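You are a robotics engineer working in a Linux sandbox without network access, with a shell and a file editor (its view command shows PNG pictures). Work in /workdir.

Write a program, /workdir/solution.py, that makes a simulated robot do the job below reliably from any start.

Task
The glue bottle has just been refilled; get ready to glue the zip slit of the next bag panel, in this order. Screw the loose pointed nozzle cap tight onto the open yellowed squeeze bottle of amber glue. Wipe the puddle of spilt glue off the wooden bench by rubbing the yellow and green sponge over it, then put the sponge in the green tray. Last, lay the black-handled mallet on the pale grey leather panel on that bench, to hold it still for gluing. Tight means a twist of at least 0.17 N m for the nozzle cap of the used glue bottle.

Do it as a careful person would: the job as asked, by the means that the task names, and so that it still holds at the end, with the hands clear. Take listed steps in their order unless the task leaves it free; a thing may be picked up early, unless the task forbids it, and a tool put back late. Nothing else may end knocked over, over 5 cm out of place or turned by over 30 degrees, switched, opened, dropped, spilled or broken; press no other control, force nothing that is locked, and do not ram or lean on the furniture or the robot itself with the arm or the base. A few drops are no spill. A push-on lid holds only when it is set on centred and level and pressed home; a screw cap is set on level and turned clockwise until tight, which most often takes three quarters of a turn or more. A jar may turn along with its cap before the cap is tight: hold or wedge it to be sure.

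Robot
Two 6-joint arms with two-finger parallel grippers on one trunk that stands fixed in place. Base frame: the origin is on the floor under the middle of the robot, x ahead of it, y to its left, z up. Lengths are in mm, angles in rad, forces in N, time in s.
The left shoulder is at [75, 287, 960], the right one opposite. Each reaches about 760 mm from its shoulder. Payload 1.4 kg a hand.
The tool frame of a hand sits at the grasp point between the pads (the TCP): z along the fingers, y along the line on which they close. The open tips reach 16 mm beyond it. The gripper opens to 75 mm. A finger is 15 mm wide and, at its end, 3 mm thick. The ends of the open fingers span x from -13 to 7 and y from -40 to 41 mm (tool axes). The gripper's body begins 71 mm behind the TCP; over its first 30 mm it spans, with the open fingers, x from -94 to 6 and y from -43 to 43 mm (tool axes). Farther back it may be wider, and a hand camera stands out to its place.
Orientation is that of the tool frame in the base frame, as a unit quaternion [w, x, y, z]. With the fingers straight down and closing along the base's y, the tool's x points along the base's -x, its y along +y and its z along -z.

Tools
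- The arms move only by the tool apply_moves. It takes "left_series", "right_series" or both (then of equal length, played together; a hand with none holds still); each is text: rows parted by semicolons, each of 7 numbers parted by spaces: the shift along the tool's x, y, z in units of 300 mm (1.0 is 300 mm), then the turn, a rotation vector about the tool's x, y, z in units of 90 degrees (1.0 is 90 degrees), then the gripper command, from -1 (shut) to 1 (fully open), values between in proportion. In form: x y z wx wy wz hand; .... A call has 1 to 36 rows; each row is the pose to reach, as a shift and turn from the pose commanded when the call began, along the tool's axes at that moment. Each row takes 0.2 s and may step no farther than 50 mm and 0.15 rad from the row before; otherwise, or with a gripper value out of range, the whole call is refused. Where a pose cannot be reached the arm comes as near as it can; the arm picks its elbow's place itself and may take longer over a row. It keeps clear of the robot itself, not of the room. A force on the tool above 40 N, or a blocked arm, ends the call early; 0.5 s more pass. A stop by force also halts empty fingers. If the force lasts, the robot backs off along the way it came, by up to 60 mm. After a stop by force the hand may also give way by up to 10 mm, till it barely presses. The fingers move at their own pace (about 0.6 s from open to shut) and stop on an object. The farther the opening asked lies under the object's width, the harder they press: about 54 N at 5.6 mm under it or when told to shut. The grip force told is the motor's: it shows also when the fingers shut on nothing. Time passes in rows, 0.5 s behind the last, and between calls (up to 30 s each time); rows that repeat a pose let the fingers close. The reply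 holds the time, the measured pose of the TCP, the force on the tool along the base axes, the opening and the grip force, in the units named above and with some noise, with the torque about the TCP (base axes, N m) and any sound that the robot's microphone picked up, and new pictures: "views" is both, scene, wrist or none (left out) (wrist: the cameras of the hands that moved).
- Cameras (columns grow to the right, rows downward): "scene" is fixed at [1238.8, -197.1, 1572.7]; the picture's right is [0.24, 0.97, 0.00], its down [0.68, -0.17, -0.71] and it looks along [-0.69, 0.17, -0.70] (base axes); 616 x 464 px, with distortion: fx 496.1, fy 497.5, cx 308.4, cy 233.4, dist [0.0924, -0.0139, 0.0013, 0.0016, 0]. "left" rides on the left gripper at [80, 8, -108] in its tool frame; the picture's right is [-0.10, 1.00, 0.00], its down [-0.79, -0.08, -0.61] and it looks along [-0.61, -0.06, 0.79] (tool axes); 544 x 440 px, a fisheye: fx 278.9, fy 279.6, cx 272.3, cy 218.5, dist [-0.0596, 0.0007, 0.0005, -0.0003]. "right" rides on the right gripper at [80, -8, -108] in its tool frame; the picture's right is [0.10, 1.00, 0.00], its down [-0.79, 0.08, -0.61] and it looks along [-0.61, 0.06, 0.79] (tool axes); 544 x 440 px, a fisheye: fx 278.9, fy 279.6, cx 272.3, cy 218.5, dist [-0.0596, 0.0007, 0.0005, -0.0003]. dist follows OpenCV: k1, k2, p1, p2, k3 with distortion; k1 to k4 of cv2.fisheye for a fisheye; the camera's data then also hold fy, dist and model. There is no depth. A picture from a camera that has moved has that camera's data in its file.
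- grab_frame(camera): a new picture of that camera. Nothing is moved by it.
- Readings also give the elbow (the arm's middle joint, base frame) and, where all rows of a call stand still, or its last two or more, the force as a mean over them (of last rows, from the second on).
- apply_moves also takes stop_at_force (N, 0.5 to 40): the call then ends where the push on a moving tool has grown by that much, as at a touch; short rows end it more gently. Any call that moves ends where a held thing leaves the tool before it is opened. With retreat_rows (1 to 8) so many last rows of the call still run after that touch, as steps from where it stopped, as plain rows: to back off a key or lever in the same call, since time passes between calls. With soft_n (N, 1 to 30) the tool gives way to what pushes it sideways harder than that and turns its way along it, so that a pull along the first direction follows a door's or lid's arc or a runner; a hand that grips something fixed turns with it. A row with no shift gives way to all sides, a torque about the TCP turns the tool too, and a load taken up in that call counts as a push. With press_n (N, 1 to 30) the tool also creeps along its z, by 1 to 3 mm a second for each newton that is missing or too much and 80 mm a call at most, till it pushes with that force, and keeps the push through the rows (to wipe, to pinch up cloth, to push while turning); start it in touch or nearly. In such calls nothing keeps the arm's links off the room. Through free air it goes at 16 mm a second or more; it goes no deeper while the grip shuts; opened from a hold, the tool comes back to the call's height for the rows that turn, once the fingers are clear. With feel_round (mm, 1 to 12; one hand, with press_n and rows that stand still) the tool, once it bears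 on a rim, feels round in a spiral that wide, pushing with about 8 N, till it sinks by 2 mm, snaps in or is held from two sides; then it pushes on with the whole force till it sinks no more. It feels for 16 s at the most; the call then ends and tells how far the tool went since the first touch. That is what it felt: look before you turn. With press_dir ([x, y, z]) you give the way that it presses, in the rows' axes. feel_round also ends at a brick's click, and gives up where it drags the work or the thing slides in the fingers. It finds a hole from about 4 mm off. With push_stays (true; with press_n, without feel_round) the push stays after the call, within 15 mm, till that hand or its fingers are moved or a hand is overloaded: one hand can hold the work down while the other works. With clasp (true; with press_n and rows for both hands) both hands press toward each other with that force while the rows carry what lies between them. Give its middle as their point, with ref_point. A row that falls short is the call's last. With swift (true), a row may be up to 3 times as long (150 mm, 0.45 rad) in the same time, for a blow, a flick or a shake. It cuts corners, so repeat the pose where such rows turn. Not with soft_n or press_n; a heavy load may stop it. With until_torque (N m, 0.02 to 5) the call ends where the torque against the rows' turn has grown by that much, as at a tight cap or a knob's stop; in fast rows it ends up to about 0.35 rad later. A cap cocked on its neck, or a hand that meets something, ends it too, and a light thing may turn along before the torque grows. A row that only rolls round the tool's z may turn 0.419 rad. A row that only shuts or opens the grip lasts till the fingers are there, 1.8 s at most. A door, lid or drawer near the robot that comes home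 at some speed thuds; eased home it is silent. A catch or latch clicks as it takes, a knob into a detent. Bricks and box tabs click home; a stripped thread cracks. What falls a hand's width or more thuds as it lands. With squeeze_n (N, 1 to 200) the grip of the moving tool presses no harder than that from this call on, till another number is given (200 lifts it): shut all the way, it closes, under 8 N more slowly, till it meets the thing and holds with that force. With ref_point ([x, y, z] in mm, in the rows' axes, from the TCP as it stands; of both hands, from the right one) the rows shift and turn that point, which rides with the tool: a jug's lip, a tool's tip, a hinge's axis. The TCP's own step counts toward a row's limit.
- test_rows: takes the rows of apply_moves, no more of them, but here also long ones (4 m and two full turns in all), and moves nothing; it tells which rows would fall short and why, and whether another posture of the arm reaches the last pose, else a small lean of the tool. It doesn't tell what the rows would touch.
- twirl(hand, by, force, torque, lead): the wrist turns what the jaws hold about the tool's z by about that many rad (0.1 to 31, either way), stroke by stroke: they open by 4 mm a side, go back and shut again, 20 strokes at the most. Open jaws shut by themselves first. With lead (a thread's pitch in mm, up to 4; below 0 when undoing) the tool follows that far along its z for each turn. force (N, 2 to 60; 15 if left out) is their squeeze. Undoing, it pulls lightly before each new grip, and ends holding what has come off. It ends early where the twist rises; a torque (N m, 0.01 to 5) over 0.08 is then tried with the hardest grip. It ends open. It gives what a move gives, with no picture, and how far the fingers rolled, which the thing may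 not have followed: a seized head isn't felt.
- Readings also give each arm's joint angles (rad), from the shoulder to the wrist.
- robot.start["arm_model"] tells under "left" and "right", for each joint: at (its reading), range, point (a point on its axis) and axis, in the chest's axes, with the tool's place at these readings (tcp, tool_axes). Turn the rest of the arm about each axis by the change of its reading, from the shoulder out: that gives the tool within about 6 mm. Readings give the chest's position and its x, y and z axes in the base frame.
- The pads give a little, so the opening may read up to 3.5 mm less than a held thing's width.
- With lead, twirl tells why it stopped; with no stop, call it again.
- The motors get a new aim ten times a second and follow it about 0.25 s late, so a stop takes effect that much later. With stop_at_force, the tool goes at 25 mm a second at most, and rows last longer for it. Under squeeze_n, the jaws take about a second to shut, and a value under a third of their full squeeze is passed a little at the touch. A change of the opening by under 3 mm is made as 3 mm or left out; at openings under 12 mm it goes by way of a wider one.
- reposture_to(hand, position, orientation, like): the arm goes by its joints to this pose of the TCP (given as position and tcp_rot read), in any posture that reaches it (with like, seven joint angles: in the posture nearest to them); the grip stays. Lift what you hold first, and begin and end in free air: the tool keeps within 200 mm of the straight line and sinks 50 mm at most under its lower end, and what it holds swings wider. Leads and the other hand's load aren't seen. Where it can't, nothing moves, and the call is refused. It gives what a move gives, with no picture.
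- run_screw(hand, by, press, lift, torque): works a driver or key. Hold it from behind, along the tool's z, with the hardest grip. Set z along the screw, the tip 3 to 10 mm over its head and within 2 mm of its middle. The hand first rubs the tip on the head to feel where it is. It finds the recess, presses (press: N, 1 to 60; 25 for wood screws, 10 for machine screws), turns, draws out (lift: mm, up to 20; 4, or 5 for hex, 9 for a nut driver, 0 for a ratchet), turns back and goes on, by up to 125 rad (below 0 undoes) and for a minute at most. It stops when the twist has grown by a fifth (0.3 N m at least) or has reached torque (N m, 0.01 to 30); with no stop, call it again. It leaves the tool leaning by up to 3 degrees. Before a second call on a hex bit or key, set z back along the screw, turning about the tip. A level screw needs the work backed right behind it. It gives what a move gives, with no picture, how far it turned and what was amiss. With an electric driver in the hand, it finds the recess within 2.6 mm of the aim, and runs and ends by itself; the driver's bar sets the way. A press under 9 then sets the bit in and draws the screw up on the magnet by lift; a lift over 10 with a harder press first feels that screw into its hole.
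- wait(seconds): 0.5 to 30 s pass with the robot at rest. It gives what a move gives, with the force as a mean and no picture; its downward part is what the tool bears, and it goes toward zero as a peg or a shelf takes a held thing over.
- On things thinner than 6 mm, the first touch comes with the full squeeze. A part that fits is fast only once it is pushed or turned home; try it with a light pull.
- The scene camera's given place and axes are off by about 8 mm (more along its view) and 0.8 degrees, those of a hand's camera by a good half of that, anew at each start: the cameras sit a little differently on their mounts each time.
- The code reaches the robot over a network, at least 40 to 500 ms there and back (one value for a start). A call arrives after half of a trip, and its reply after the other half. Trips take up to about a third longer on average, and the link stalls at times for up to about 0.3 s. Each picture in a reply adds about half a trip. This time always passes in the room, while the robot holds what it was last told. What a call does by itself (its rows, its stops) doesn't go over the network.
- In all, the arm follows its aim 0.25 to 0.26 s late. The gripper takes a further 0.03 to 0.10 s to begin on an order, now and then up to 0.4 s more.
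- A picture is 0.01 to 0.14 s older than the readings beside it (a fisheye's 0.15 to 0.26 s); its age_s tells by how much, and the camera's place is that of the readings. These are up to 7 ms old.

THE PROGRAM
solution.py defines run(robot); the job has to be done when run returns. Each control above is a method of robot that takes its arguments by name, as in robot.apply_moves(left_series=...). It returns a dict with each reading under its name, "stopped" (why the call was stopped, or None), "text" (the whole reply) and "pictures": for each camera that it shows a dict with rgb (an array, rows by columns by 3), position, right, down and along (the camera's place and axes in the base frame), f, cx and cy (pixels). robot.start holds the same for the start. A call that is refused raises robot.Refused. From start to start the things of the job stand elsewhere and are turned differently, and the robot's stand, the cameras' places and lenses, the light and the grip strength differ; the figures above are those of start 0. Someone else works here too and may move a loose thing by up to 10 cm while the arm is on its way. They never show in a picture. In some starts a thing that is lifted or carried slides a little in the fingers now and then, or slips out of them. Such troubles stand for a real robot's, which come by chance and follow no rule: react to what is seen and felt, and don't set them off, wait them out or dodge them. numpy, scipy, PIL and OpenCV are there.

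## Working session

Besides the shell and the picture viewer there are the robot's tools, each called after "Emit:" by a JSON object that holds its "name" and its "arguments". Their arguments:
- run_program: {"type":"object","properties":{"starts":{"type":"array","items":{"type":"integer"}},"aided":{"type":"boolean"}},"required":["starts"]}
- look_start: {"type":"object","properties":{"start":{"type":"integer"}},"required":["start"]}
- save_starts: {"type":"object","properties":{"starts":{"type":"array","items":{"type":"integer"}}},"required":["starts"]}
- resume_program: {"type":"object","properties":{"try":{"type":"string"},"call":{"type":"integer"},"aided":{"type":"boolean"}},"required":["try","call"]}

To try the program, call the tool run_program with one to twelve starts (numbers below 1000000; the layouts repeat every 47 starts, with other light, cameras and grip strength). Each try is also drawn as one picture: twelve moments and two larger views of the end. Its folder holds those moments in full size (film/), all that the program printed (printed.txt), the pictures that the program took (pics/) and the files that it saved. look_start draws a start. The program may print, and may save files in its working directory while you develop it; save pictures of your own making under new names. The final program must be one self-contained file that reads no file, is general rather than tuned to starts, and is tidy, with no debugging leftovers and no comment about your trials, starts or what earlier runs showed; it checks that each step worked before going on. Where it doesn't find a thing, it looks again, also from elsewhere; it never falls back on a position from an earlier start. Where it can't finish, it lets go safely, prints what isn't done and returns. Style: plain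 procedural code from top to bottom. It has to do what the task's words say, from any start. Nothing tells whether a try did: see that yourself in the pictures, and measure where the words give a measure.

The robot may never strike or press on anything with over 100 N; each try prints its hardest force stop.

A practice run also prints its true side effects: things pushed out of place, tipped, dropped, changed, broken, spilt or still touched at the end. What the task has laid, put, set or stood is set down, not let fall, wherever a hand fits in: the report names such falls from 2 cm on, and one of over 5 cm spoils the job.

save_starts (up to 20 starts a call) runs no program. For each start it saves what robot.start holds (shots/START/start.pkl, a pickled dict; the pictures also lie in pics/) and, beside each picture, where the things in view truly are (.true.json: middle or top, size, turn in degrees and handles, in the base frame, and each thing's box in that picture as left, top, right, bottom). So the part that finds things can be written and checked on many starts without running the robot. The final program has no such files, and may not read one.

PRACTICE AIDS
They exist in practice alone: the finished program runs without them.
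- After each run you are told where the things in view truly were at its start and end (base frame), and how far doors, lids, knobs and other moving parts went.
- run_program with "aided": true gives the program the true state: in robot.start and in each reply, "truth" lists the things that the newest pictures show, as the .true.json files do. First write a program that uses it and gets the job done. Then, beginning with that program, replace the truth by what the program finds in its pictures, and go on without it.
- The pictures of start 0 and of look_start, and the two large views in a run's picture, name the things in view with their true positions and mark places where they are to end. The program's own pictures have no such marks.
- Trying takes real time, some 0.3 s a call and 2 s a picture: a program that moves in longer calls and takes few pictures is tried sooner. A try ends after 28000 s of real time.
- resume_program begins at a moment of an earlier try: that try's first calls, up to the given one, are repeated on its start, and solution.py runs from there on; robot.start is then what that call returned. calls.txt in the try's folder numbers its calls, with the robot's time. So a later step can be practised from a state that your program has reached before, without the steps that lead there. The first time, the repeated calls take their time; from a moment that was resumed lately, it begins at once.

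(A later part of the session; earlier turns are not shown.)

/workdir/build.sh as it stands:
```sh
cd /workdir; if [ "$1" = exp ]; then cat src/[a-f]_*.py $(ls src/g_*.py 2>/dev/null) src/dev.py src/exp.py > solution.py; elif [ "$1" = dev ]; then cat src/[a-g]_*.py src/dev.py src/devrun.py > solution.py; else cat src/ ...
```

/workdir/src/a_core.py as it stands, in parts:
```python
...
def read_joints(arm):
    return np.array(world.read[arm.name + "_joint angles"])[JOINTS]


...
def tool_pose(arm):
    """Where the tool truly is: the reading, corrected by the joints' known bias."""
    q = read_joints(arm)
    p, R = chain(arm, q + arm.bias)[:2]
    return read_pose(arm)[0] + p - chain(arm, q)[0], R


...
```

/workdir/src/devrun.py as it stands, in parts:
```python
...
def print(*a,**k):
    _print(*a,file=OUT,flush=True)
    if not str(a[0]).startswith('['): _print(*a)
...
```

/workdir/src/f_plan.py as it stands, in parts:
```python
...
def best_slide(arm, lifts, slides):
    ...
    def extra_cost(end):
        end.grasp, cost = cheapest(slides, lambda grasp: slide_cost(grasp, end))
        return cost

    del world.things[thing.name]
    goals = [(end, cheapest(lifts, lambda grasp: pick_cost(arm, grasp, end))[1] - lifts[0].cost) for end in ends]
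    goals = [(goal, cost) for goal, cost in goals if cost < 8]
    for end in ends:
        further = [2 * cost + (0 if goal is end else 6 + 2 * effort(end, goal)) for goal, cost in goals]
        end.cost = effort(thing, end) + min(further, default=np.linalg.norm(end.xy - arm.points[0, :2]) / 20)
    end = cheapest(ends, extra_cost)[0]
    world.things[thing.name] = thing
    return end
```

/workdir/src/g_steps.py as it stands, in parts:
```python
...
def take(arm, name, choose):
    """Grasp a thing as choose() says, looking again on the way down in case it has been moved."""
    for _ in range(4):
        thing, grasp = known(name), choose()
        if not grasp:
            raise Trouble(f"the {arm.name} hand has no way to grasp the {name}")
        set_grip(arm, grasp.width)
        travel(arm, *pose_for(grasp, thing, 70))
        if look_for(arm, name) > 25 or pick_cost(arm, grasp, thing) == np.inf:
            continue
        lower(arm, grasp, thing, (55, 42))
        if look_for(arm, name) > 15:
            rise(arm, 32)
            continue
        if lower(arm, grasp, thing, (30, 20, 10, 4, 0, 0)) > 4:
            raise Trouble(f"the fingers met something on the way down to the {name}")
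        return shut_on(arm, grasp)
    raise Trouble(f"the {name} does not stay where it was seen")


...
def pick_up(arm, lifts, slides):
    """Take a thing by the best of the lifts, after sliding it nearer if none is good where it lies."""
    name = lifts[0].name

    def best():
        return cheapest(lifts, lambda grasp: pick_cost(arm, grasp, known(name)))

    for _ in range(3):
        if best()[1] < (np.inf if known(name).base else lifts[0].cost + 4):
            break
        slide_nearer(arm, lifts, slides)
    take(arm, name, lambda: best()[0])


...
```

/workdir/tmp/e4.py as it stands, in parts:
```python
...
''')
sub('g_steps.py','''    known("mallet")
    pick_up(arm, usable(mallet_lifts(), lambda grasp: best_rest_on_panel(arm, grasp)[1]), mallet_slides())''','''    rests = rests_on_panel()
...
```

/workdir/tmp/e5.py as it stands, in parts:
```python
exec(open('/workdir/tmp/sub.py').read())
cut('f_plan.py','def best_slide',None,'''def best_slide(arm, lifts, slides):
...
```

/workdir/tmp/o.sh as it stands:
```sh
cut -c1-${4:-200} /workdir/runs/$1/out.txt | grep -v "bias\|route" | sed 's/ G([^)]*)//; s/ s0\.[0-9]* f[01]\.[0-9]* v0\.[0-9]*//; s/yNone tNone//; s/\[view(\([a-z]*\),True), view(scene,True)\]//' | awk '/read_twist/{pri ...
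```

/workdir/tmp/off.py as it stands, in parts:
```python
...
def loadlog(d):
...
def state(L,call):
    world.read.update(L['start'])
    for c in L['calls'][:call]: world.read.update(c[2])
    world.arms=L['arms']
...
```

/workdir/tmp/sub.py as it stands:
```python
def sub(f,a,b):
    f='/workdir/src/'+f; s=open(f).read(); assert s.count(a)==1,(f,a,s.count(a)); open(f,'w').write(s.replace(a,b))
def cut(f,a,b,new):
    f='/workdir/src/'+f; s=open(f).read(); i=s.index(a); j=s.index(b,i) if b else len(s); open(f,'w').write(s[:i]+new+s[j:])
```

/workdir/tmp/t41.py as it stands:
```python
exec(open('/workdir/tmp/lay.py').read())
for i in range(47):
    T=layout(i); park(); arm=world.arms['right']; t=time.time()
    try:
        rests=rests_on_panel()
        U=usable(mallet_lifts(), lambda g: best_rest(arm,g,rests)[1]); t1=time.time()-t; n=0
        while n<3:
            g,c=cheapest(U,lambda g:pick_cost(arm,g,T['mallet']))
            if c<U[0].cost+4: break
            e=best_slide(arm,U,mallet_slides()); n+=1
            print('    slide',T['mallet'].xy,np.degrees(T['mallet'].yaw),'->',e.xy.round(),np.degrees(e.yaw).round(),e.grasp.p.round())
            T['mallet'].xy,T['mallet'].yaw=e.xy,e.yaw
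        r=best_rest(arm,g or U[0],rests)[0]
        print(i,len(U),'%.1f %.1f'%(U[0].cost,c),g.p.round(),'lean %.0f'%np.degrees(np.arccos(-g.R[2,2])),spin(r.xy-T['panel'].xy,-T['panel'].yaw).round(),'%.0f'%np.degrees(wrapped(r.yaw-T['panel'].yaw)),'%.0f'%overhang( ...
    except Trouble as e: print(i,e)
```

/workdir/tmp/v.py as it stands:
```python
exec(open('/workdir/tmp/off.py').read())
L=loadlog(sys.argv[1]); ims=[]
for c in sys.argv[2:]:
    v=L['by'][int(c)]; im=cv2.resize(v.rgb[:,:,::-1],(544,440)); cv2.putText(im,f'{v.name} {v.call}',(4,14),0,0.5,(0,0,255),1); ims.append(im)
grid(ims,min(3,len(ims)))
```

```bash
cd /workdir && sed -i 's/6 + 2 \* effort(end, goal)/6 + 5 * effort(end, goal)/' src/f_plan.py && sed -i 's/for i in range(47):/for i in (22,38,6):/' tmp/t41.py && python tmp/t41.py && sh build.sh dev && python -m pyflakes solution.py 2>/dev/null | head
```

```text
    slide [ 660. -305.] -143.0 -> [ 604. -455.] -103.0 [-35.  -3.  26.]
    slide [ 604.03 -454.89] -103.0 -> [ 604. -455.] -83.0 [-109.  -30.   20.]
22 13 1.9 3.7 [-61.   0.  19.] lean 46 [20. 10.] 0 -18 1.3s 8.6s
    slide [ 653. -306.] -146.0 -> [ 653. -306.] -166.0 [-7. -0. 20.]
    slide [ 653. -306.] -166.0 -> [ 653. -306.] -186.0 [-37.  -0.  20.]
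    slide [ 653. -306.] -186.0 -> [ 653. -306.] -206.0 [-37.  -0.  20.]
38 21 1.9 7.7 [-27.  -0.  20.] lean 41 [-37.  26.] 156 -17 0.9s 11.9s
    slide [ 624. -309.] -116.00000000000001 -> [ 584. -280.] -36.0 [87. -3. 26.]
6 9 7.7 10.1 [-78.   0.  19.] lean 50 [ 27. -22.] -24 -13 0.9s 5.8s
```

```bash
cd /workdir && python - <<'E'
exec(open('/workdir/tmp/sub.py').read())
sub('g_steps.py','''    for _ in range(3):
        if best()''','''    for _ in range(4):
        if best()''')
E
sh build.sh dev
```

```text
(no output)
```

Emit:
{"name": "run_program", "arguments": {"starts": [47,49,52,57,53,58], "aided": true}}

```text
start 47: the program did not end by itself; ended at 322 s after 160 calls; force stops 0; side effects: sponge was laid on the spill, not wiped over it; picture: runs/026_start47/film.png
truly, at the start (base frame, mm): used glue bottle middle [550.0, -141.0, 819.0], turned 105.0 degrees; sponge middle [460.0, 117.0, 776.0]; tray for finished tags top [506.0, 354.0, 763.0], turned -68.0 degrees; two-faced mallet middle [715.0, -285.0, 772.0], turned -160.0 degrees; top panel of the left pile middle [700.0, 14.0, 763.0], its own corners [[661.0, 128.0, 764.0], [599.0, -53.0, 762.0], [724.0, -96.0, 763.0], [786.0, 86.0, 762.0]], 100% lying open; nozzle cap of the used glue bottle middle [490.0, -310.0, 793.0], turned -90.0 degrees; tray for finished tags middle [506.0, 354.0, 772.0], turned -68.0 degrees
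truly, at the end (base frame, mm): used glue bottle middle [552.0, -140.0, 819.0], turned 104.0 degrees; sponge middle [460.0, 117.0, 776.0]; tray for finished tags top [506.0, 354.0, 763.0], turned -68.0 degrees; two-faced mallet middle [715.0, -285.0, 772.0], turned -160.0 degrees; top panel of the left pile middle [700.0, 14.0, 763.0], its own corners [[661.0, 128.0, 764.0], [599.0, -53.0, 762.0], [724.0, -96.0, 763.0], [786.0, 86.0, 762.0]], 100% lying open; nozzle cap of the used glue bottle middle [552.0, -140.0, 902.0], turned -116.0 degrees; tray for finished tags middle [506.0, 354.0, 772.0], turned -68.0 degrees; glue brush middle [535.0, -726.0, 765.0], turned -87.0 degrees; pad of work tickets middle [830.0, 235.0, 763.0], turned -84.0 degrees; lid of the glue pot middle [560.0, -800.0, 818.0], turned -90.0 degrees
the bottle has moved; trying again
the bottle has moved; trying again

start 49: the program ran to its end; ended at 735 s after 317 calls; force stops 0; side effects: none; picture: runs/026_start49/film.png
truly, at the start (base frame, mm): used glue bottle middle [542.0, -230.0, 819.0], turned 33.0 degrees; sponge middle [535.0, 203.0, 776.0]; tray for finished tags top [561.0, 402.0, 763.0], turned -161.0 degrees; two-faced mallet middle [798.0, -305.0, 772.0], turned 117.0 degrees; top panel of the left pile middle [700.0, 14.0, 763.0], its own corners [[661.0, 128.0, 764.0], [599.0, -53.0, 762.0], [724.0, -96.0, 763.0], [786.0, 86.0, 762.0]], 100% lying open; nozzle cap of the used glue bottle middle [490.0, -310.0, 793.0], turned -90.0 degrees; glue brush middle [535.0, -726.0, 765.0], turned -87.0 degrees
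truly, at the end (base frame, mm): used glue bottle middle [543.0, -231.0, 819.0], turned 31.0 degrees; sponge middle [562.0, 401.0, 780.0]; tray for finished tags top [561.0, 402.0, 763.0], turned -161.0 degrees; two-faced mallet middle [798.0, -305.0, 772.0], turned 117.0 degrees; top panel of the left pile middle [700.0, 14.0, 763.0], its own corners [[661.0, 128.0, 764.0], [599.0, -53.0, 762.0], [724.0, -96.0, 763.0], [786.0, 86.0, 762.0]], 100% lying open; nozzle cap of the used glue bottle middle [543.0, -231.0, 898.0], turned -170.0 degrees; tray for finished tags middle [561.0, 402.0, 772.0], turned -161.0 degrees; glue brush middle [535.0, -726.0, 765.0], turned -87.0 degrees; lid of the glue pot middle [560.0, -800.0, 818.0], turned -90.0 degrees; glue pot middle [560.0, -800.0, 791.0], turned -90.0 degrees
truly, parts that move: drying fan speed dial turns from 0 (shut) to 120 (open) degrees: 0 at the start, 0 to 0 on the way, 0 at the end
the right hand has no way to grasp the mallet; trying again
the right hand has no way to grasp the mallet; trying again
the right hand has no way to grasp the mallet; trying again
the right hand has no way to grasp the mallet; trying again
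the right hand has no way to grasp the mallet; giving up
Stopped because the right hand has no way to grasp the mallet. Not done: laying the mallet on the panel.

start 52: the program ran to its end; ended at 640 s after 264 calls; force stops 0; side effects: sponge was laid on the spill, not wiped over it; picture: runs/026_start52/film.png
truly, at the start (base frame, mm): used glue bottle middle [454.0, -116.0, 819.0], turned -24.0 degrees; sponge middle [416.0, 145.0, 776.0]; tray for finished tags top [595.0, 323.0, 763.0], turned 7.0 degrees; two-faced mallet middle [675.0, -235.0, 772.0], turned 173.0 degrees; top panel of the left pile middle [650.0, 14.0, 763.0], its own corners [[611.0, 128.0, 764.0], [549.0, -53.0, 762.0], [674.0, -96.0, 763.0], [736.0, 86.0, 762.0]], 100% lying open; nozzle cap of the used glue bottle middle [440.0, -310.0, 793.0], turned -90.0 degrees
truly, at the end (base frame, mm): used glue bottle middle [454.0, -116.0, 819.0], turned -24.0 degrees; sponge middle [416.0, 145.0, 776.0]; tray for finished tags top [595.0, 323.0, 763.0], turned 7.0 degrees; two-faced mallet middle [675.0, -235.0, 772.0], turned 173.0 degrees; top panel of the left pile middle [650.0, 14.0, 763.0], its own corners [[611.0, 128.0, 764.0], [549.0, -53.0, 762.0], [674.0, -96.0, 763.0], [736.0, 86.0, 762.0]], 100% lying open; nozzle cap of the used glue bottle middle [416.0, -304.0, 793.0], turned -80.0 degrees; tray for finished tags middle [595.0, 323.0, 772.0], turned 7.0 degrees; glue brush middle [485.0, -726.0, 765.0], turned -87.0 degrees; pencil middle [730.0, 410.0, 764.0], turned -80.0 degrees; lid of the glue pot middle [510.0, -800.0, 818.0], turned -90.0 degrees; glue pot middle [510.0, -800.0, 791.0], turned -90.0 degrees
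the bottle has moved; trying again
the bottle has moved; trying again
the bottle has moved; trying again
the bottle has moved; trying again
the bottle has moved; giving up
Stopped because the bottle has moved. Not done: screwing the cap tight, wiping up the glue, putting the sponge in the tray, laying the mallet on the panel.

start 57: the program ran to its end; ended at 1099 s after 487 calls; force stops 0; side effects: none; picture: runs/026_start57/film.png
truly, at the start (base frame, mm): used glue bottle middle [549.0, -225.0, 819.0], turned -128.0 degrees; sponge middle [477.0, 214.0, 776.0]; tray for finished tags top [479.0, 400.0, 763.0], turned 84.0 degrees; two-faced mallet middle [828.0, -248.0, 772.0], turned 111.0 degrees; top panel of the left pile middle [700.0, 14.0, 763.0], its own corners [[661.0, 128.0, 764.0], [599.0, -53.0, 762.0], [724.0, -96.0, 763.0], [786.0, 86.0, 762.0]], 100% lying open; nozzle cap of the used glue bottle middle [490.0, -310.0, 793.0], turned -90.0 degrees; glue brush middle [535.0, -726.0, 765.0], turned -87.0 degrees
truly, at the end (base frame, mm): used glue bottle middle [546.0, -227.0, 819.0], turned -128.0 degrees; sponge middle [475.0, 401.0, 780.0]; tray for finished tags top [480.0, 400.0, 763.0], turned 84.0 degrees; two-faced mallet middle [827.0, -248.0, 772.0], turned 111.0 degrees; top panel of the left pile middle [700.0, 14.0, 763.0], its own corners [[661.0, 128.0, 764.0], [599.0, -53.0, 762.0], [724.0, -96.0, 763.0], [786.0, 86.0, 762.0]], 100% lying open; tray for finished tags middle [480.0, 400.0, 772.0], turned 84.0 degrees; nozzle cap of the used glue bottle middle [546.0, -227.0, 898.0], turned 178.0 degrees; glue brush middle [535.0, -726.0, 765.0], turned -87.0 degrees; lid of the glue pot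 middle [560.0, -800.0, 818.0], turned -90.0 degrees; glue pot middle [560.0, -800.0, 791.0], turned -90.0 degrees
the cap did not go over the neck; trying again
the cap did not go over the neck; trying again
the fingers met something on the way down to the mallet; trying again
the fingers met something on the way down to the mallet; trying again
the fingers met something on the way down to the mallet; trying again
the fingers met something on the way down to the mallet; trying again
the fingers met something on the way down to the mallet; giving up
Stopped because the fingers met something on the way down to the mallet. Not done: laying the mallet on the panel.

start 53: the program did not end by itself; ended at 224 s after 109 calls; force stops 0; side effects: sponge was laid on the spill, not wiped over it; picture: runs/026_start53/film.png
truly, at the start (base frame, mm): used glue bottle middle [482.0, -109.0, 819.0], turned 61.0 degrees; sponge middle [468.0, 143.0, 776.0]; tray for finished tags top [552.0, 323.0, 763.0], turned 99.0 degrees; two-faced mallet middle [624.0, -309.0, 772.0], turned -26.0 degrees; top panel of the left pile middle [700.0, 14.0, 763.0], its own corners [[661.0, 128.0, 764.0], [599.0, -53.0, 762.0], [724.0, -96.0, 763.0], [786.0, 86.0, 762.0]], 100% lying open; nozzle cap of the used glue bottle middle [490.0, -310.0, 793.0], turned -90.0 degrees; glue brush middle [535.0, -726.0, 765.0], turned -87.0 degrees; tray for finished tags middle [552.0, 323.0, 772.0], turned 99.0 degrees
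truly, at the end (base frame, mm): used glue bottle middle [482.0, -109.0, 819.0], turned 61.0 degrees; sponge middle [468.0, 143.0, 776.0]; tray for finished tags top [552.0, 323.0, 763.0], turned 99.0 degrees; two-faced mallet middle [624.0, -309.0, 772.0], turned -26.0 degrees; top panel of the left pile middle [700.0, 14.0, 763.0], its own corners [[661.0, 128.0, 764.0], [599.0, -53.0, 762.0], [724.0, -96.0, 763.0], [786.0, 86.0, 762.0]], 100% lying open; nozzle cap of the used glue bottle middle [481.0, -308.0, 793.0], turned -90.0 degrees; tray for finished tags middle [552.0, 323.0, 772.0], turned 99.0 degrees; glue brush middle [535.0, -726.0, 765.0], turned -87.0 degrees; lid of the glue pot middle [560.0, -800.0, 818.0], turned -90.0 degrees; glue pot middle [560.0, -800.0, 791.0], turned -90.0 degrees
the cap does not stay where it was seen; trying again
the bottle is not where it was; trying again

start 58: the simulator could not run this start; take another
```

```bash
cd /workdir; ls runs/026_start47 runs/026_start53; dmesg 2>/dev/null | tail -5; cat /sys/fs/cgroup/memory.events /sys/fs/cgroup/memory.peak 2>/dev/null; tail -n3 runs/026_start47/printed.txt; sh tmp/o.sh 026_start47 1 70 230; echo; sh tmp/o.sh 026_start53 1 60 230
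```

```text
runs/026_start47:
calls.txt
film
film.png
out.txt
pics
printed.txt
solution.py

runs/026_start53:
calls.txt
film
film.png
out.txt
pics
printed.txt
solution.py
the bottle has moved; trying again
the bottle has moved; trying again
[12] fit_upright bottle [ 1.   -1.09] 0.74619263 [550, -141, 819] y105.0 t0
[12] fit_upright bottle [-17.56  19.22] 0.4625034 [550, -141, 819] y105.0 t0
[12] fit_upright cap [ 1.   -0.22] 0.70853335 [490, -310, 793] y-90.0 t0
[12] fit_upright cap [-12.44  13.88] 0.5137353 [490, -310, 793] y-90.0 t0
[12] fit_upright cap [14.09  3.78] 0.4804481 [490, -310, 793] y-90.0 t0
[12] take_stock  -> None bottleP([ 559.  -139.1] 0 b0) true [550, -141, 819] y105.0 t0
 capP([ 499.  -308.2] 0 b0) true [490, -310, 793] y-90.0 t0
 trayP([511.5 355. ] 22 b0) true [506, 354, 772] y-68.0 t0
 panelP([700.7  18.3] 71 b0) true [700, 14, 763] 
 spongeP([468.3 118.6] 136 b0) true [460, 117, 776] 
 malletP([ 722.9 -285.9] 111 b0) true [715, -285, 772] y-160.0 t2
arr1812 4.2s
[12] cap_stroke  -> [24, 1.36, 2.09] [490, -310, 793] y-90.0 t0 
[16] check_on cap  -> 0.28 bot:0.39/0.74 cap:0.82/0.73 tra:0.93/1.00 pan:0.78/1.00 spo:0.92/1.00 mal:0.61/1.00 now P([ 499.3 -308.2] 0 b0) true [490, -310, 793] y-90.0 t0 2.4s
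[18] lower right P([ 499.3 -308.2] 0 b0) [55, 42] -> 38.54 tcp[ 479.1 -308.8   58. ] op46.0 F[-3.3, -1.0, 0.4] [490, -310, 793] y-90.0 t0 
[20] check_on cap  -> 0.50 bot:0.39/0.63 cap:0.81/0.70 tra:0.92/1.00 pan:0.81/1.00 spo:0.92/1.00 mal:0.63/1.00 now P([ 499.8 -308.2] 0 b0) true [490, -310, 793] y-90.0 t0 2.5s
[26] lower right P([ 499.8 -308.2] 0 b0) [30, 20, 10, 4, 0] -> -0.32 tcp[ 491.7 -308.2   19.1] op46.0 F[-4.9, 0.3, 2.1] [490, -310, 793] y-90.0 t0 
[27] shut_on right -> None tcp[ 492.2 -308.5   19.2] op30.5 F[-3.4, -0.8, 0.7] [490, -309, 794] y-90.0 t0 
[28] cap_in_hand  -> [-0.4  0.3 21.5] [490, -309, 794] y-90.0 t0 
[29] cap_stroke  -> [24, 1.36, 2.09] [471, -309, 862] y-90.0 t0 
[31] check_hold right -> None tcp[ 555.5 -155.3  160.9] op30.1 F[2.8, 0.5, 0.6][548, -151, 932] y-2.0 t2 
[33] check_on bottle  -> 0.36 bot:0.40/0.75 tra:0.90/1.00 pan:0.91/1.00 spo:0.92/1.00 mal:0.57/1.00 now P([ 558.8 -139.4] 0 b0) true [550, -141, 819] y105.0 t0 
[33] cap_stroke  -> [24, 1.36, 2.09] [548, -151, 932] y-2.0 t2 
[35] lower right P([ 558.8 -139.4] 79 b106) [30, 26] -> 32.24 tcp[ 560.2 -149.4  157.7] op30.1 F[-6.3, -1.6, -0.6] [552, -144, 931] y-1.0 t1 
[36] cap_in_hand  -> [ 1.4  0.2 20.7] [552, -144, 931] y-1.0 t1 
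[36] check_on bottle [view(right,True)] -> 302.18 bot:0.45/0.71 tra:- pan:0.82/1.00 spo:0.89/1.00 mal:0.38/1.00 now P([ 558.6 -139.2] 0 b0) true [550, -141, 819] y105.0 t0 
the bottle has moved; trying again
[45] lower right P([ 499.8 -308.2] 0 b0) [50, 35, 20, 10, 4] -> 1.23 tcp[ 490.8 -309.1   20.7] op30.0 F[-0.2, 1.0, 1.8] [491, -308, 795] y-80.0 t2 
[47] let_go right P([ 498.3 -307.4] 0 b0) -> None tcp[ 489.2 -307.6   18.2] op46.0 F[-1.1, 0.5, 1.3] 
[65] take_stock  -> None bottleP([ 559.  -139.5] 0 b0) true [550, -141, 819] y105.0 t0
 trayP([511.4 355. ] 22 b0) true [506, 354, 772] y-68.0 t0
 panelP([700.8  18.4] 71 b0) true [700, 14, 763] 
 spongeP([468.3 118.5] 136 b0) true [460, 117, 776] 
 malletP([ 723.  -286.3] 111 b0) true [715, -285, 772] y-160.0 t2
 capP([ 498.7 -306. ] 0 b0) true [490, -308, 793] y-80.0 t0
arr1812 3.9s
[65] cap_stroke  -> [24, 1.36, 2.09] [490, -308, 793] y-80.0 t0 
[69] check_on cap  -> 0.38 bot:0.39/0.75 tra:0.92/1.00 pan:0.78/1.00 spo:0.92/1.00 mal:0.61/1.00 cap:0.81/0.73 now P([ 499.1 -306. ] 0 b0) true [490, -308, 793] y-80.0 t0 1.9s
[71] lower right P([ 499.1 -306. ] 0 b0) [55, 42] -> 41.79 tcp[ 484.9 -306.    61.3] op46.0 F[-0.4, 0.2, 0.2] [490, -308, 793] y-80.0 t0 
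[73] check_on cap  -> 0.31 bot:0.39/0.64 tra:0.93/1.00 pan:0.80/1.00 spo:0.92/1.00 mal:0.62/1.00 cap:0.81/0.70 now P([ 499.4 -306.1] 0 b0) true [490, -308, 793] y-80.0 t0 2.4s
[79] lower right P([ 499.4 -306.1] 0 b0) [30, 20, 10, 4, 0] -> 0.75 tcp[ 494.3 -305.1   20.2] op46.0 F[2.6, 0.2, -1.1] [490, -308, 793] y-80.0 t0 
[80] shut_on right -> None tcp[ 494.4 -305.    20.2] op30.0 F[1.1, -0.2, 0.1] [490, -307, 794] y-80.0 t0 
[81] cap_in_hand  -> [ 4.6  0.2 19.3] [490, -307, 794] y-80.0 t0 
[82] cap_stroke  -> [24, 1.36, 2.09] [470, -306, 861] y-80.0 t0 
[84] check_hold right -> None tcp[ 555.8 -150.8  159.5] op30.0 F[-5.8, -2.0, -0.7][552, -146, 934] y-1.0 t3 
[86] check_on bottle  -> 0.29 bot:0.40/0.75 tra:0.90/1.00 pan:0.91/1.00 spo:0.92/1.00 mal:0.57/1.00 now P([ 558.7 -139.4] 0 b0) true [550, -141, 819] y105.0 t0 
[86] cap_stroke  -> [24, 1.36, 2.09] [550, -147, 930] y-1.0 t3 
[88] lower right P([ 558.7 -139.4] 79 b106) [30, 26] -> 21.62 tcp[ 555.6 -145.6  147.1] op30.0 F[-8.2, -1.7, -2.0] [547, -142, 916] y-1.0 t3 
[89] cap_in_hand  -> [ 5.8  0.3 18.7] [547, -142, 916] y-1.0 t3 
[89] check_on bottle [view(right,True)] -> 300.97 bot:0.45/0.75 tra:- pan:0.80/1.00 spo:0.84/1.00 mal:0.39/1.00 now P([ 558.6 -139.5] 0 b0) true [550, -141, 819] y105.0 t0 
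the bottle has moved; trying again
[98] lower right P([ 499.4 -306.1] 0 b0) [50, 35, 20, 10, 4] -> 1.46 tcp[ 495.8 -307.1   20.9] op30.0 F[0.7, -0.7, 2.7] [497, -306, 795] y-79.0 t2 
[100] let_go right P([ 498.4 -306.2] -0 b0) -> None tcp[ 494.3 -306.3   18.7] op46.0 F[-0.9, 0.7, 2.4] 
[118] take_stock  -> None bottleP([ 558.8 -139.2] 0 b0) true [550, -141, 819] y105.0 t0
 trayP([511.3 354.9] 22 b0) true [506, 354, 772] y-68.0 t0
 panelP([700.7  18.3] 71 b0) true [700, 14, 763] 
 spongeP([468.4 118.5] 136 b0) true [460, 117, 776] 
 malletP([ 723.  -286.2] 111 b0) true [715, -285, 772] y-160.0 t2
 capP([ 504.4 -304. ] 0 b0) true [495, -306, 793] y-79.0 t0
arr1812 3.7s
[118] cap_stroke  -> [24, 1.36, 2.09] [495, -306, 793] y-79.0 t0 
[122] check_on cap  -> 0.31 bot:0.38/0.75 tra:0.92/1.00 pan:0.78/1.00 spo:0.92/1.00 mal:0.61/1.00 cap:0.81/0.73 now P([ 504.7 -304.2] 0 b0) true [495, -306, 793] y-79.0 t0 2.1s
[124] lower right P([ 504.7 -304.2] 0 b0) [55, 42] -> 39.81 tcp[ 487.4 -305.9   59.3] op46.0 F[-4.3, -0.5, 0.6] [495, -306, 793] y-79.0 t0 
[126] check_on cap  -> 0.25 bot:0.39/0.63 tra:0.92/1.00 pan:0.80/1.00 spo:0.92/1.00 mal:0.61/1.00 cap:0.81/0.70 now P([ 504.9 -304.2] 0 b0) true [495, -306, 793] y-79.0 t0 2.3s
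[132] lower right P([ 504.9 -304.2] 0 b0) [30, 20, 10, 4, 0] -> 0.11 tcp[ 496.6 -304.1   19.6] op46.0 F[-3.2, -0.7, 0.4] [495, -306, 793] y-79.0 t0 
[133] shut_on right -> None tcp[ 496.7 -304.    19.6] op30.1 F[-2.8, -0.7, 1.4] [495, -306, 794] y-80.0 t0 
[134] cap_in_hand  -> [-0.4  0.3 21.5] [495, -306, 794] y-80.0 t0 
[135] cap_stroke  -> [24, 1.36, 2.09] [476, -306, 862] y-80.0 t0 
[137] check_hold right -> None tcp[ 557.1 -153.8  164.8] op30.1 F[3.6, 0.2, 1.9][550, -149, 937] y-1.0 t1 
[139] check_on bottle  -> 0.21 bot:0.39/0.75 tra:0.90/1.00 pan:0.91/1.00 spo:0.92/1.00 mal:0.57/1.00 now P([ 558.7 -139.4] 0 b0) true [550, -141, 819] y105.0 t0 

[12] fit_upright bottle [2.16 1.62] 0.7220954 [482, -109, 819] y61.0 t0
[12] fit_upright bottle [24.62 19.56] 0.56867427 [482, -109, 819] y61.0 t0
[12] fit_upright bottle [10.72 -1.84] 0.3623041 [482, -109, 819] y61.0 t0
[12] fit_upright cap [-0.5  -1.25] 0.72289073 [490, -310, 793] y-90.0 t0
[12] take_stock  -> None bottleP([ 494.2 -112.4] 0 b0) true [482, -109, 819] y61.0 t0
 capP([ 499.5 -315.2] 0 b0) true [490, -310, 793] y-90.0 t0
 trayP([565.3 321.2] 8 b0) true [552, 323, 772] y99.0 t0
 panelP([706.   11.6] 70 b0) true [700, 14, 763] 
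 spongeP([482.  141.3] 153 b0) true [468, 143, 776] 
 malletP([ 635.2 -316.3] 242 b0) true [624, -309, 772] y-26.0 t2
arr1930 4.2s
[12] cap_stroke  -> [14, 1.98, 3.14] [490, -310, 793] y-90.0 t0 
[16] check_on cap  -> 27.20 bot:0.46/0.58 cap:0.88/0.77 tra:0.86/1.00 pan:0.87/1.00 spo:- mal:0.41/1.00 now P([ 499.8 -315.4] 0 b0) true [490, -310, 793] y-90.0 t0 2.0s
[20] check_on cap  -> 29.15 bot:0.37/0.63 cap:0.89/0.77 tra:0.86/1.00 pan:0.87/1.00 spo:- mal:0.40/1.00 now P([ 500.  -315.4] 0 b0) true [490, -310, 793] y-90.0 t0 1.9s
[24] check_on cap  -> 29.99 bot:0.29/0.58 cap:0.88/0.76 tra:0.86/1.00 pan:0.87/1.00 spo:- mal:0.40/1.00 now P([ 500.  -315.2] 0 b0) true [490, -310, 793] y-90.0 t0 1.9s
[28] check_on cap  -> 28.98 bot:0.28/0.65 cap:0.88/0.76 tra:0.86/1.00 pan:0.87/1.00 spo:- mal:0.40/1.00 now P([ 499.9 -315.2] 0 b0) true [490, -310, 793] y-90.0 t0 1.8s
the cap does not stay where it was seen; trying again
[47] take_stock  -> None bottleP([ 494.2 -112.5] 0 b0) true [482, -109, 819] y61.0 t0
 capP([ 499.8 -315.4] 0 b0) true [490, -310, 793] y-90.0 t0
 trayP([564.8 321.2] 8 b0) true [552, 323, 772] y99.0 t0
 panelP([706.1  11.6] 70 b0) true [700, 14, 763] 
 spongeP([482.  141.3] 153 b0) true [468, 143, 776] 
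 malletP([ 635.6 -316.4] 242 b0) true [624, -309, 772] y-26.0 t2
arr1930 4.4s
[47] cap_stroke  -> [14, 1.80, 2.79] [490, -310, 793] y-90.0 t0 
[51] check_on cap  -> 28.59 bot:0.30/0.62 cap:0.89/0.76 tra:0.86/1.00 pan:0.87/1.00 spo:- mal:0.41/1.00 now P([ 499.8 -315.4] 0 b0) true [490, -310, 793] y-90.0 t0 2.1s
[55] check_on cap  -> 0.00 bot:0.30/0.60 cap:0.88/0.76 tra:0.86/1.00 pan:0.87/1.00 spo:- mal:0.40/1.00 now P([ 499.8 -315.4] 0 b0) true [490, -310, 793] y-90.0 t0 1.9s
[57] lower right P([ 499.8 -315.4] 0 b0) [55, 42] -> 38.47 tcp[ 491.8 -315.3   57.7] op46.1 F[-0.4, -0.7, 2.1] [490, -310, 793] y-90.0 t0 
[59] check_on cap  -> 28.97 bot:0.45/0.73 cap:0.85/0.75 tra:0.86/1.00 pan:0.84/1.00 spo:- mal:0.40/1.00 now P([ 500.1 -315.2] 0 b0) true [490, -310, 793] y-90.0 t0 2.0s
[64] check_on cap  -> 0.12 bot:0.46/0.63 cap:0.88/0.76 tra:0.86/1.00 pan:0.87/1.00 spo:- mal:0.40/1.00 now P([ 499.9 -315.2] 0 b0) true [490, -310, 793] y-90.0 t0 2.0s
[66] lower right P([ 499.9 -315.2] 0 b0) [55, 42] -> 38.51 tcp[ 491.6 -314.9   57.7] op46.1 F[-0.4, 1.2, 1.6] [490, -310, 793] y-90.0 t0 
[68] check_on cap  -> 0.18 bot:0.45/0.57 cap:0.85/0.75 tra:0.86/1.00 pan:0.84/1.00 spo:- mal:0.40/1.00 now P([ 500.1 -315.4] 0 b0) true [490, -310, 793] y-90.0 t0 1.9s
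[74] lower right P([ 500.1 -315.4] 0 b0) [30, 20, 10, 4, 0] -> -0.08 tcp[ 494.1 -315.8   19.1] op46.1 F[-1.2, 0.6, 1.2] [490, -310, 793] y-90.0 t0 
[75] shut_on right -> None tcp[ 494.2 -315.3   18.9] op30.4 F[0.1, 1.2, 0.7] [490, -310, 793] y-90.0 t0 
[76] cap_in_hand  -> [-1.9  0.4 20.3] [490, -310, 793] y-90.0 t0 
[77] cap_stroke  -> [14, 1.80, 2.79] [490, -310, 860] y-90.0 t1 
[79] check_hold right -> None tcp[ 495.  -117.2  160.8] op30.4 F[-4.6, -2.8, -0.3][487, -110, 934] y15.0 t1 
the bottle is not where it was; trying again
[90] lower right P([ 500.1 -315.4] 0 b0) [50, 35, 20, 10, 4] -> 0.40 tcp[ 491.6 -316.8   19.6] op30.4 F[-3.5, 1.1, 1.4] [479, -309, 795] y-90.0 t0 
[92] let_go right P([ 500. -316.] -0 b0) -> None tcp[ 493.1 -316.1   18.5] op46.4 F[-1.0, 0.5, 1.8] 
```

```bash
cd /workdir && sh tmp/o.sh 026_start57 12 44 200; echo ...; grep -n "usable" runs/026_start57/out.txt | cut -c1-100; sh tmp/o.sh 026_start57 1 1000 260 | grep -A16 "sponge_in_tray" | cut -c1-250; echo; sh tmp/o.sh 026_start49 1 1000 260 | grep -A6 "sponge_in_tray" | cut -c1-250; grep "malletP\|panelP" runs/026_start49/out.txt | head -4
```

```text
[12] cap_stroke  -> [14, 1.20, 2.09] [490, -310, 793] y-90.0 t0 
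[16] check_on cap  -> 0.00 bot:0.38/0.72 cap:0.89/0.76 tra:0.62/1.00 pan:0.89/1.00 spo:0.86/1.00 mal:0.71/1.00 now P([ 489.3 -310.5] 0 b0) true [4
[18] lower right P([ 489.3 -310.5] 0 b0) [55, 42] -> 40.39 tcp[ 482.4 -307.3   59.6] op46.1 F[0.8, -0.1, 2.1] [490, -310, 793] y-90.0 
[20] check_on cap  -> 0.25 bot:0.34/0.71 cap:0.87/0.74 tra:0.62/1.00 pan:0.88/1.00 spo:0.86/1.00 mal:0.71/1.00 now P([ 489.6 -310.5] 0 b0) true [4
[26] lower right P([ 489.6 -310.5] 0 b0) [30, 20, 10, 4, 0] -> -1.85 tcp[ 482.6 -309.    17.4] op46.1 F[-4.7, 0.3, 1.8] [490, -310, 79
[27] shut_on right -> None tcp[ 482.3 -309.3   17.4] op30.1 F[-5.7, 1.1, 0.4] [490, -309, 794] y-90.0 t0 
[28] cap_in_hand  -> [-5.   0.3 21.1] [490, -309, 794] y-90.0 t0 
[29] cap_stroke  -> [14, 1.20, 2.09] [489, -309, 860] y-90.0 t1 
[31] check_hold right -> None tcp[ 541.8 -234.8  166.3] op30.1 F[-7.4, -0.6, -0.7][545, -226, 942] y-9.0 t3 
[33] check_on bottle  -> 0.70 bot:0.40/0.67 tra:- pan:0.86/1.00 spo:0.79/1.00 mal:0.63/1.00 now P([ 548.5 -226.1] 0 b0) true [549, -225, 819] y-12
[33] cap_stroke  -> [14, 1.20, 2.09] [545, -226, 942] y-9.0 t3 
[35] lower right P([ 548.5 -226.1] 85 b106) [30, 26] -> 23.43 tcp[ 542.9 -235.6  148.6] op30.1 F[10.3, 1.0, -0.6] [546, -224, 923] y-8.0 t2 
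[36] cap_in_hand  -> [-4.4  0.3 20.9] [546, -224, 923] y-8.0 t2 
[36] check_on bottle [view(right,True)] -> 0.38 bot:0.41/0.68 tra:- pan:- spo:- mal:0.65/1.00 now P([ 548.2 -226.4] 0 b0) true [549, -225, 819] y-128.0 t0 
[36] cap_stroke  -> [14, 1.20, 2.09] [546, -224, 923] y-8.0 t2 
[36] cap_stroke  -> [14, 1.20, 2.09] [546, -224, 923] y-8.0 t2 
[43] lower right P([ 548.2 -226.4] 85 b106) [22, 18, 15, 12, 8] -> 9.54 tcp[ 545.5 -235.2  134.8] op30.1 F[5.0, -0.5, 8.6] [549, -228, 912] y-9.0 t2 
the cap did not go over the neck; trying again
[53] lower right P([ 489.6 -310.5] 0 b0) [50, 35, 20, 10, 4] -> 0.09 tcp[ 480.3 -307.6   19.3] op30.1 F[-0.8, 0.6, 0.8] [488, -310,
[55] let_go right P([ 488.7 -309.4] 0 b0) -> None tcp[ 478.7 -307.1   18.5] op46.1 F[1.0, -0.3, 1.3] 
[73] take_stock  -> None bottleP([ 548.2 -225.8] 0 b0) true [549, -225, 819] y-128.0 t0
 trayP([477.6 397.3] 84 b0) true [479, 400, 772] y84.0 t0
 panelP([692.7  14.4] 71 b0) true [700, 14, 763] 
 spongeP([478.8 212.8] 68 b0) true [477, 214, 776] 
 malletP([ 824.7 -249.1] 19 b0) true [828, -248, 772] y111.0 t2
 capP([ 485.1 -309.4] 0 b0) true [486, -309, 793] y-93.0 t0
arr1889 3.7s
[73] cap_stroke  -> [14, 1.20, 2.09] [486, -309, 793] y-93.0 t0 
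[77] check_on cap  -> 0.25 bot:0.37/0.72 tra:0.62/1.00 pan:0.88/1.00 spo:0.85/1.00 mal:0.71/1.00 cap:0.89/0.76 now P([ 485.4 -309.4] 0 b0) true [4
[79] lower right P([ 485.4 -309.4] 0 b0) [55, 42] -> 40.55 tcp[ 479.3 -304.3   59.8] op46.1 F[0.7, -0.4, 1.6] [486, -309, 793] y-93.0 
[81] check_on cap  -> 0.25 bot:0.34/0.72 tra:0.62/1.00 pan:0.88/1.00 spo:0.86/1.00 mal:0.71/1.00 cap:0.87/0.74 now P([ 485.6 -309.4] 0 b0) true [4
[87] lower right P([ 485.6 -309.4] 0 b0) [30, 20, 10, 4, 0] -> -0.42 tcp[ 477.6 -307.8   18.8] op46.1 F[1.8, 0.1, -1.0] [486, -309, 79
[88] shut_on right -> None tcp[ 477.3 -308.1   18.6] op30.1 F[3.9, 0.6, 0.2] [486, -309, 794] y-93.0 t0 
...
190:[273] usable  -> [G(sponge p[-6.  0. 27.] z[ 0.34  0.   -0.94] c0.3), G(sponge p[-7.  0. 27.] z[
217:[336] usable  -> [G(mallet p[-25.  -0.  19.] z[-0.77  0.   -0.64] c7.0), G(mallet p[-78.   0.  1
247:[368] usable  -> [G(mallet p[-25.  -0.  19.] z[-0.77  0.   -0.64] c7.0), G(mallet p[-78.   0.  1
277:[401] usable  -> [G(mallet p[-25.  -0.  19.] z[-0.77  0.   -0.64] c7.0), G(mallet p[-78.   0.  1
307:[434] usable  -> [G(mallet p[-25.  -0.  19.] z[-0.77  0.   -0.64] c7.0), G(mallet p[-78.   0.  1
337:[467] usable  -> [G(mallet p[-25.  -0.  19.] z[-0.77  0.   -0.64] c7.0), G(mallet p[-78.   0.  1
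[336] sponge_in_tray  -> True  
[336] usable  -> [G(mallet p[-25.  -0.  19.] z[-0.77  0.   -0.64] c7.0),, G(mallet p[-62.   0.  18.] z[ 0.8  0.  -0.6] c7.5), G(mallet p[-77.   0.  19.] z[ 0.72  0.   -0.69] c7.6), G(mallet p[-62.   0.  19.
[336] best_slide  -> P([ 786.  -280.5] 19 b0)  
[340] check_on mallet  -> 2.32 bot:- tra:- pan:0.87/1.00 mal:0.64/1.00 now P([ 826.4 -250.3] 20 b0) true [828, -248, 772] y111.0 t2 
[342] lower right P([ 826.4 -250.3] 20 b0) [55, 42] -> 43.45 tcp[ 724.4 -279.8   67.6] op43.4 F[-8.2, -0.8, 1.3] [828, -248, 772] y111.0 t2 
[344] check_on mallet  -> 1.28 bot:- tra:- pan:0.87/1.00 mal:0.59/1.00 now P([ 825.7 -251.1] 20 b0) true [828, -248, 772] y111.0 t2 2.0s
[349] lower right P([ 825.7 -251.1] 20 b0) [30, 20, 10, 4, 0] -> 8.87 tcp[ 745.9 -277.4   33. ] op43.4 F[-2.7, -0.5, 3.2] [828, -248, 772] y111.0 t2 
the fingers met something on the way down to the mallet; trying again
[368] take_stock  -> None bottleP([ 545.1 -227.9] 0 b0) true [546, -227, 819] y-128.0 t0
 trayP([478.5 397.6] 84 b0) true [480, 400, 772] y84.0 t0
 panelP([692.7  14.4] 71 b0) true [700, 14, 763] 
 capP([ 545.1 -227.9] 0 b106) true [546, -227, 898] y178.0 t0
 malletP([ 824.  -247.6] 18 b0) true [828, -248, 772] y111.0 t2
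[] 3.3s
[368] usable  -> [G(mallet p[-25.  -0.  19.] z[-0.77  0.   -0.64] c7.0),, G(mallet p[-62.   0.  18.] z[ 0.8  0.  -0.6] c7.5), G(mallet p[-77.   0.  19.] z[ 0.72  0.   -0.69] c7.6), G(mallet p[-62.   0.  19.
[368] best_slide  -> P([ 785.1 -279. ] 18 b0)  
[372] check_on mallet  -> 4.86 bot:- tra:- pan:0.87/1.00 mal:0.63/1.00 now P([ 826.1 -250. ] 20 b0) true [828, -248, 772] y111.0 t2 

[215] sponge_in_tray  -> True  
[215] usable  -> [G(mallet p[-78.   0.  19.] z[ 0.77  0.   -0.64] c7.1),, G(mallet p[-62.   0.  19.] z[ 0.77  0.   -0.64] c7.7), G(mallet p[-78.   0.  18.] z[ 0.8  0.  -0.6] c7.9), G(mallet p[-62.   0.  18.
[219] check_on mallet  -> 8.21 bot:0.42/0.66 tra:0.85/1.00 pan:0.87/1.00 mal:0.57/1.00 now P([ 801.9 -299.7] 29 b0) true [798, -305, 772] y117.0 t2 1.9s
the right hand has no way to grasp the mallet; trying again
[238] take_stock  -> None bottleP([ 544.7 -229.2] 0 b0) true [543, -231, 819] y31.0 t0
 trayP([554.4 404.2] 20 b0) true [561, 402, 772] y-161.0 t0
 panelP([693.1  19.8] 71 b0) true [700, 14, 763] 
 panelP([693.1  19.8] 71 b0 s0.89 f1.00 v0.96) true [700, 14, 763] yNone tNone
 malletP([ 796.  -298.7] 26 b0 s0.51 f1.00 v0.92) true [798, -305, 772] y117.0 t2
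 panelP([693.1  19.8] 71 b0 s0.89 f1.00 v0.96) true [700, 14, 763] yNone tNone
 malletP([ 795.9 -298.7] 26 b0 s0.51 f1.00 v0.92) true [798, -305, 772] y117.0 t2
```

```bash
cd /workdir && sh tmp/o.sh 026_start57 44 62 200; grep -n "cap_on_bottle\|did not go" runs/026_start57/out.txt | cut -c1-150; cat > tmp/t45.py <<'E'
exec(open('/workdir/tmp/off.py').read())
L=loadlog(sys.argv[1]); arm=sys.argv[2]; a=L['arms'][arm]
for i in range(int(sys.argv[3]),int(sys.argv[4])+1):
    state(L,i); n,k,o=L['calls'][i-1]
    if n!='apply_moves': print(i,n); continue
    p,R=tool_pose(a); rows=k.get(arm+'_series','').split(';')
    t=[(x['centre'],x.get('tilt')) for x in o.get('truth',[]) if x['name'].startswith(sys.argv[5]) and 'centre' in x]
    print(i,len(rows),(p-[0,0,760]).round(1),R[:,2].round(3),o[arm+'_wrist_force'],read_joints(a),t)
E
python tmp/t45.py 026_start57 right 31 44 nozz;  python tmp/t45.py 026_start57 right 338 350 two
```

```text
[88] shut_on right -> None tcp[ 477.3 -308.1   18.6] op30.1 F[3.9, 0.6, 0.2] [486, -309, 794] y-93.0 t0 
[89] cap_in_hand  -> [-4.7  0.2 21. ] [486, -309, 794] y-93.0 t0 
[90] cap_stroke  -> [14, 1.20, 2.09] [483, -308, 859] y-95.0 t1 
[92] check_hold right -> None tcp[ 543.6 -236.4  163.9] op30.1 F[-8.5, -1.1, -1.8][546, -229, 938] y-10.0 t2 
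[94] check_on bottle  -> 0.69 bot:0.38/0.69 tra:- pan:0.86/1.00 spo:0.81/1.00 mal:0.64/1.00 now P([ 548.2 -226.4] 0 b0) true [549, -225, 819] y-12
[94] cap_stroke  -> [14, 1.20, 2.09] [546, -229, 938] y-10.0 t2 
[96] lower right P([ 548.2 -226.4] 85 b106) [30, 26] -> 20.11 tcp[ 544.5 -234.9  145.3] op30.1 F[8.9, 0.6, 1.0] [547, -227, 918] y-10.0 t2 
[97] cap_in_hand  -> [-2.8  0.1 20.5] [547, -227, 919] y-10.0 t2 
[97] check_on bottle [view(right,True)] -> 0.38 bot:0.41/0.68 tra:- pan:- spo:- mal:0.65/1.00 now P([ 548.5 -226.2] 0 b0) true [549, -225, 819] y-128.0 t0 
[97] cap_stroke  -> [14, 1.20, 2.09] [547, -227, 919] y-10.0 t2 
[97] cap_stroke  -> [14, 1.20, 2.09] [547, -227, 919] y-10.0 t2 
[104] lower right P([ 548.5 -226.2] 85 b106) [22, 18, 15, 12, 8] -> 10.49 tcp[ 546.1 -235.3  135.7] op30.1 F[-7.3, -0.8, 0.8] [548, -229, 911] y-10.0 t3
the cap did not go over the neck; trying again
[114] lower right P([ 485.6 -309.4] 0 b0) [50, 35, 20, 10, 4] -> 0.20 tcp[ 475.5 -306.8   19.4] op30.1 F[-1.9, -0.3, 0.7] [482, -308, 
[116] let_go right P([ 485.2 -308.9] 0 b0) -> None tcp[ 475.2 -306.4   17.9] op46.1 F[-0.6, -0.7, 1.9] 
[134] take_stock  -> None bottleP([ 548.2 -225.8] 0 b0) true [549, -225, 819] y-128.0 t0
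 trayP([477.5 397. ] 84 b0) true [479, 400, 772] y84.0 t0
 panelP([692.8  14.4] 71 b0) true [700, 14, 763] 
 spongeP([478.8 212.7] 68 b0) true [477, 214, 776] 
41:the cap did not go over the neck; trying again
89:the cap did not go over the neck; trying again
139:[172] cap_on_bottle  -> [ 548.6 -226.1  867.8] [548, -225, 902] y-124.0 t0 
147:[182] cap_on_bottle  -> [ 548.8 -228.1  869.2] [548, -225, 902] y-124.0 t0 
153:[193] cap_on_bottle  -> [ 546.8 -225.6  869.5] [547, -225, 902] y-123.0 t0 
187:[270] cap_on_bottle  -> [ 544.1 -228.1  867. ] [546, -227, 898] y178.0 t0 
31 2 [ 539.5 -234.9  167.1] [ 0.1   0.21 -0.97] [-7.4, -0.6, -0.7] [ 0.16  0.91  0.72  1.38  1.41 -1.01] [([545.0, -226.0, 942.0], 3)]
32 grab_frame
33 grab_frame
34 2 [ 541.9 -234.2  153.7] [ 0.08  0.23 -0.97] [-3.4, 0.1, 0.3] [ 0.15  0.94  0.7   1.38  1.39 -1.02] [([548.0, -223.0, 928.0], 3)]
35 2 [ 540.3 -235.9  149.5] [ 0.08  0.23 -0.97] [10.3, 1.0, -0.6] [ 0.15  0.92  0.76  1.34  1.38 -1.03] [([546.0, -224.0, 923.0], 2)]
36 grab_frame
37 2 [ 544.7 -239.1  157.3] [ 0.1   0.23 -0.97] [-6.6, -0.9, -2.0] [ 0.14  0.92  0.73  1.35  1.39 -1.02] [([550.0, -228.0, 932.0], 2)]
38 3 [ 540.5 -237.7  137.2] [ 0.07  0.23 -0.97] [-11.6, -1.7, -2.9] [ 0.15  0.93  0.8   1.31  1.39 -1.02] [([547.0, -228.0, 912.0], 3)]
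39 3 [ 543.1 -238.1  146.3] [ 0.09  0.23 -0.97] [-1.1, -0.6, -1.6] [ 0.14  0.92  0.77  1.32  1.39 -1.02] [([549.0, -228.0, 921.0], 2)]
40 2 [ 541.8 -238.1  140. ] [ 0.08  0.23 -0.97] [-4.2, -0.1, -1.6] [ 0.14  0.92  0.81  1.29  1.38 -1.02] [([547.0, -228.0, 915.0], 2)]
41 2 [ 543.3 -239.1  136.9] [ 0.09  0.23 -0.97] [6.2, 0.1, 5.2] [ 0.14  0.91  0.83  1.27  1.39 -1.02] [([549.0, -228.0, 912.0], 2)]
42 2 [ 543.4 -237.6  136.6] [ 0.09  0.23 -0.97] [1.0, 0.1, 5.7] [ 0.15  0.91  0.83  1.27  1.38 -1.02] [([549.0, -228.0, 912.0], 2)]
43 2 [ 543.4 -238.   136.2] [ 0.1   0.23 -0.97] [5.0, -0.5, 8.6] [ 0.14  0.9   0.85  1.25  1.39 -1.02] [([549.0, -228.0, 912.0], 2)]
44 4 [ 544.1 -237.2  157.4] [ 0.1   0.23 -0.97] [-6.8, -0.4, -1.5] [ 0.15  0.92  0.72  1.35  1.39 -1.02] [([550.0, -228.0, 932.0], 2)]
338 20 [ 695.6 -283.1   99.2] [ 0.78  0.09 -0.62] [-3.2, -1.1, 0.6] [ 0.05  0.94  1.19  0.11  1.55 -0.36] [([828.0, -248.0, 772.0], 2)]
339 grab_frame
340 grab_frame
341 3 [ 716.2 -282.6   79.7] [ 0.79  0.09 -0.61] [-7.5, -0.7, 0.1] [ 0.05  1.06  1.05  0.12  1.55 -0.38] [([828.0, -248.0, 772.0], 2)]
342 3 [ 724.8 -280.    68.1] [ 0.78  0.1  -0.61] [-8.2, -0.8, 1.3] [ 0.06  1.12  0.97  0.13  1.54 -0.39] [([828.0, -248.0, 772.0], 2)]
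343 grab_frame
344 grab_frame
345 2 [ 733.7 -278.4   53.8] [ 0.78  0.1  -0.62] [-8.7, -1.0, 0.2] [ 0.06  1.2   0.85  0.18  1.54 -0.38] [([828.0, -248.0, 772.0], 2)]
346 2 [ 740.7 -279.5   46.8] [ 0.78  0.09 -0.62] [-5.9, -0.4, 1.6] [ 0.06  1.26  0.78  0.2   1.54 -0.38] [([828.0, -248.0, 772.0], 2)]
347 2 [ 743.4 -277.5   37.8] [ 0.79  0.1  -0.61] [-6.7, -0.5, 1.7] [ 0.06  1.29  0.76  0.18  1.54 -0.38] [([828.0, -248.0, 772.0], 2)]
348 3 [ 746.4 -278.7   34.5] [ 0.8  0.1 -0.6] [2.1, -1.0, 2.0] [ 0.06  1.29  0.78  0.13  1.54 -0.38] [([828.0, -248.0, 772.0], 2)]
349 2 [ 746.2 -277.1   34. ] [ 0.8  0.1 -0.6] [-2.7, -0.5, 3.2] [ 0.06  1.29  0.78  0.13  1.54 -0.38] [([828.0, -248.0, 772.0], 2)]
350 4 [ 746.4 -277.2   34.1] [ 0.8   0.1  -0.59] [1.2, -0.1, 2.8] [ 0.06  1.29  0.78  0.13  1.54 -0.38] [([828.0, -248.0, 772.0], 2)]
```

```bash
cd /workdir && python tmp/v.py 026_start57 36 343 344
```

```text
(no output)
```

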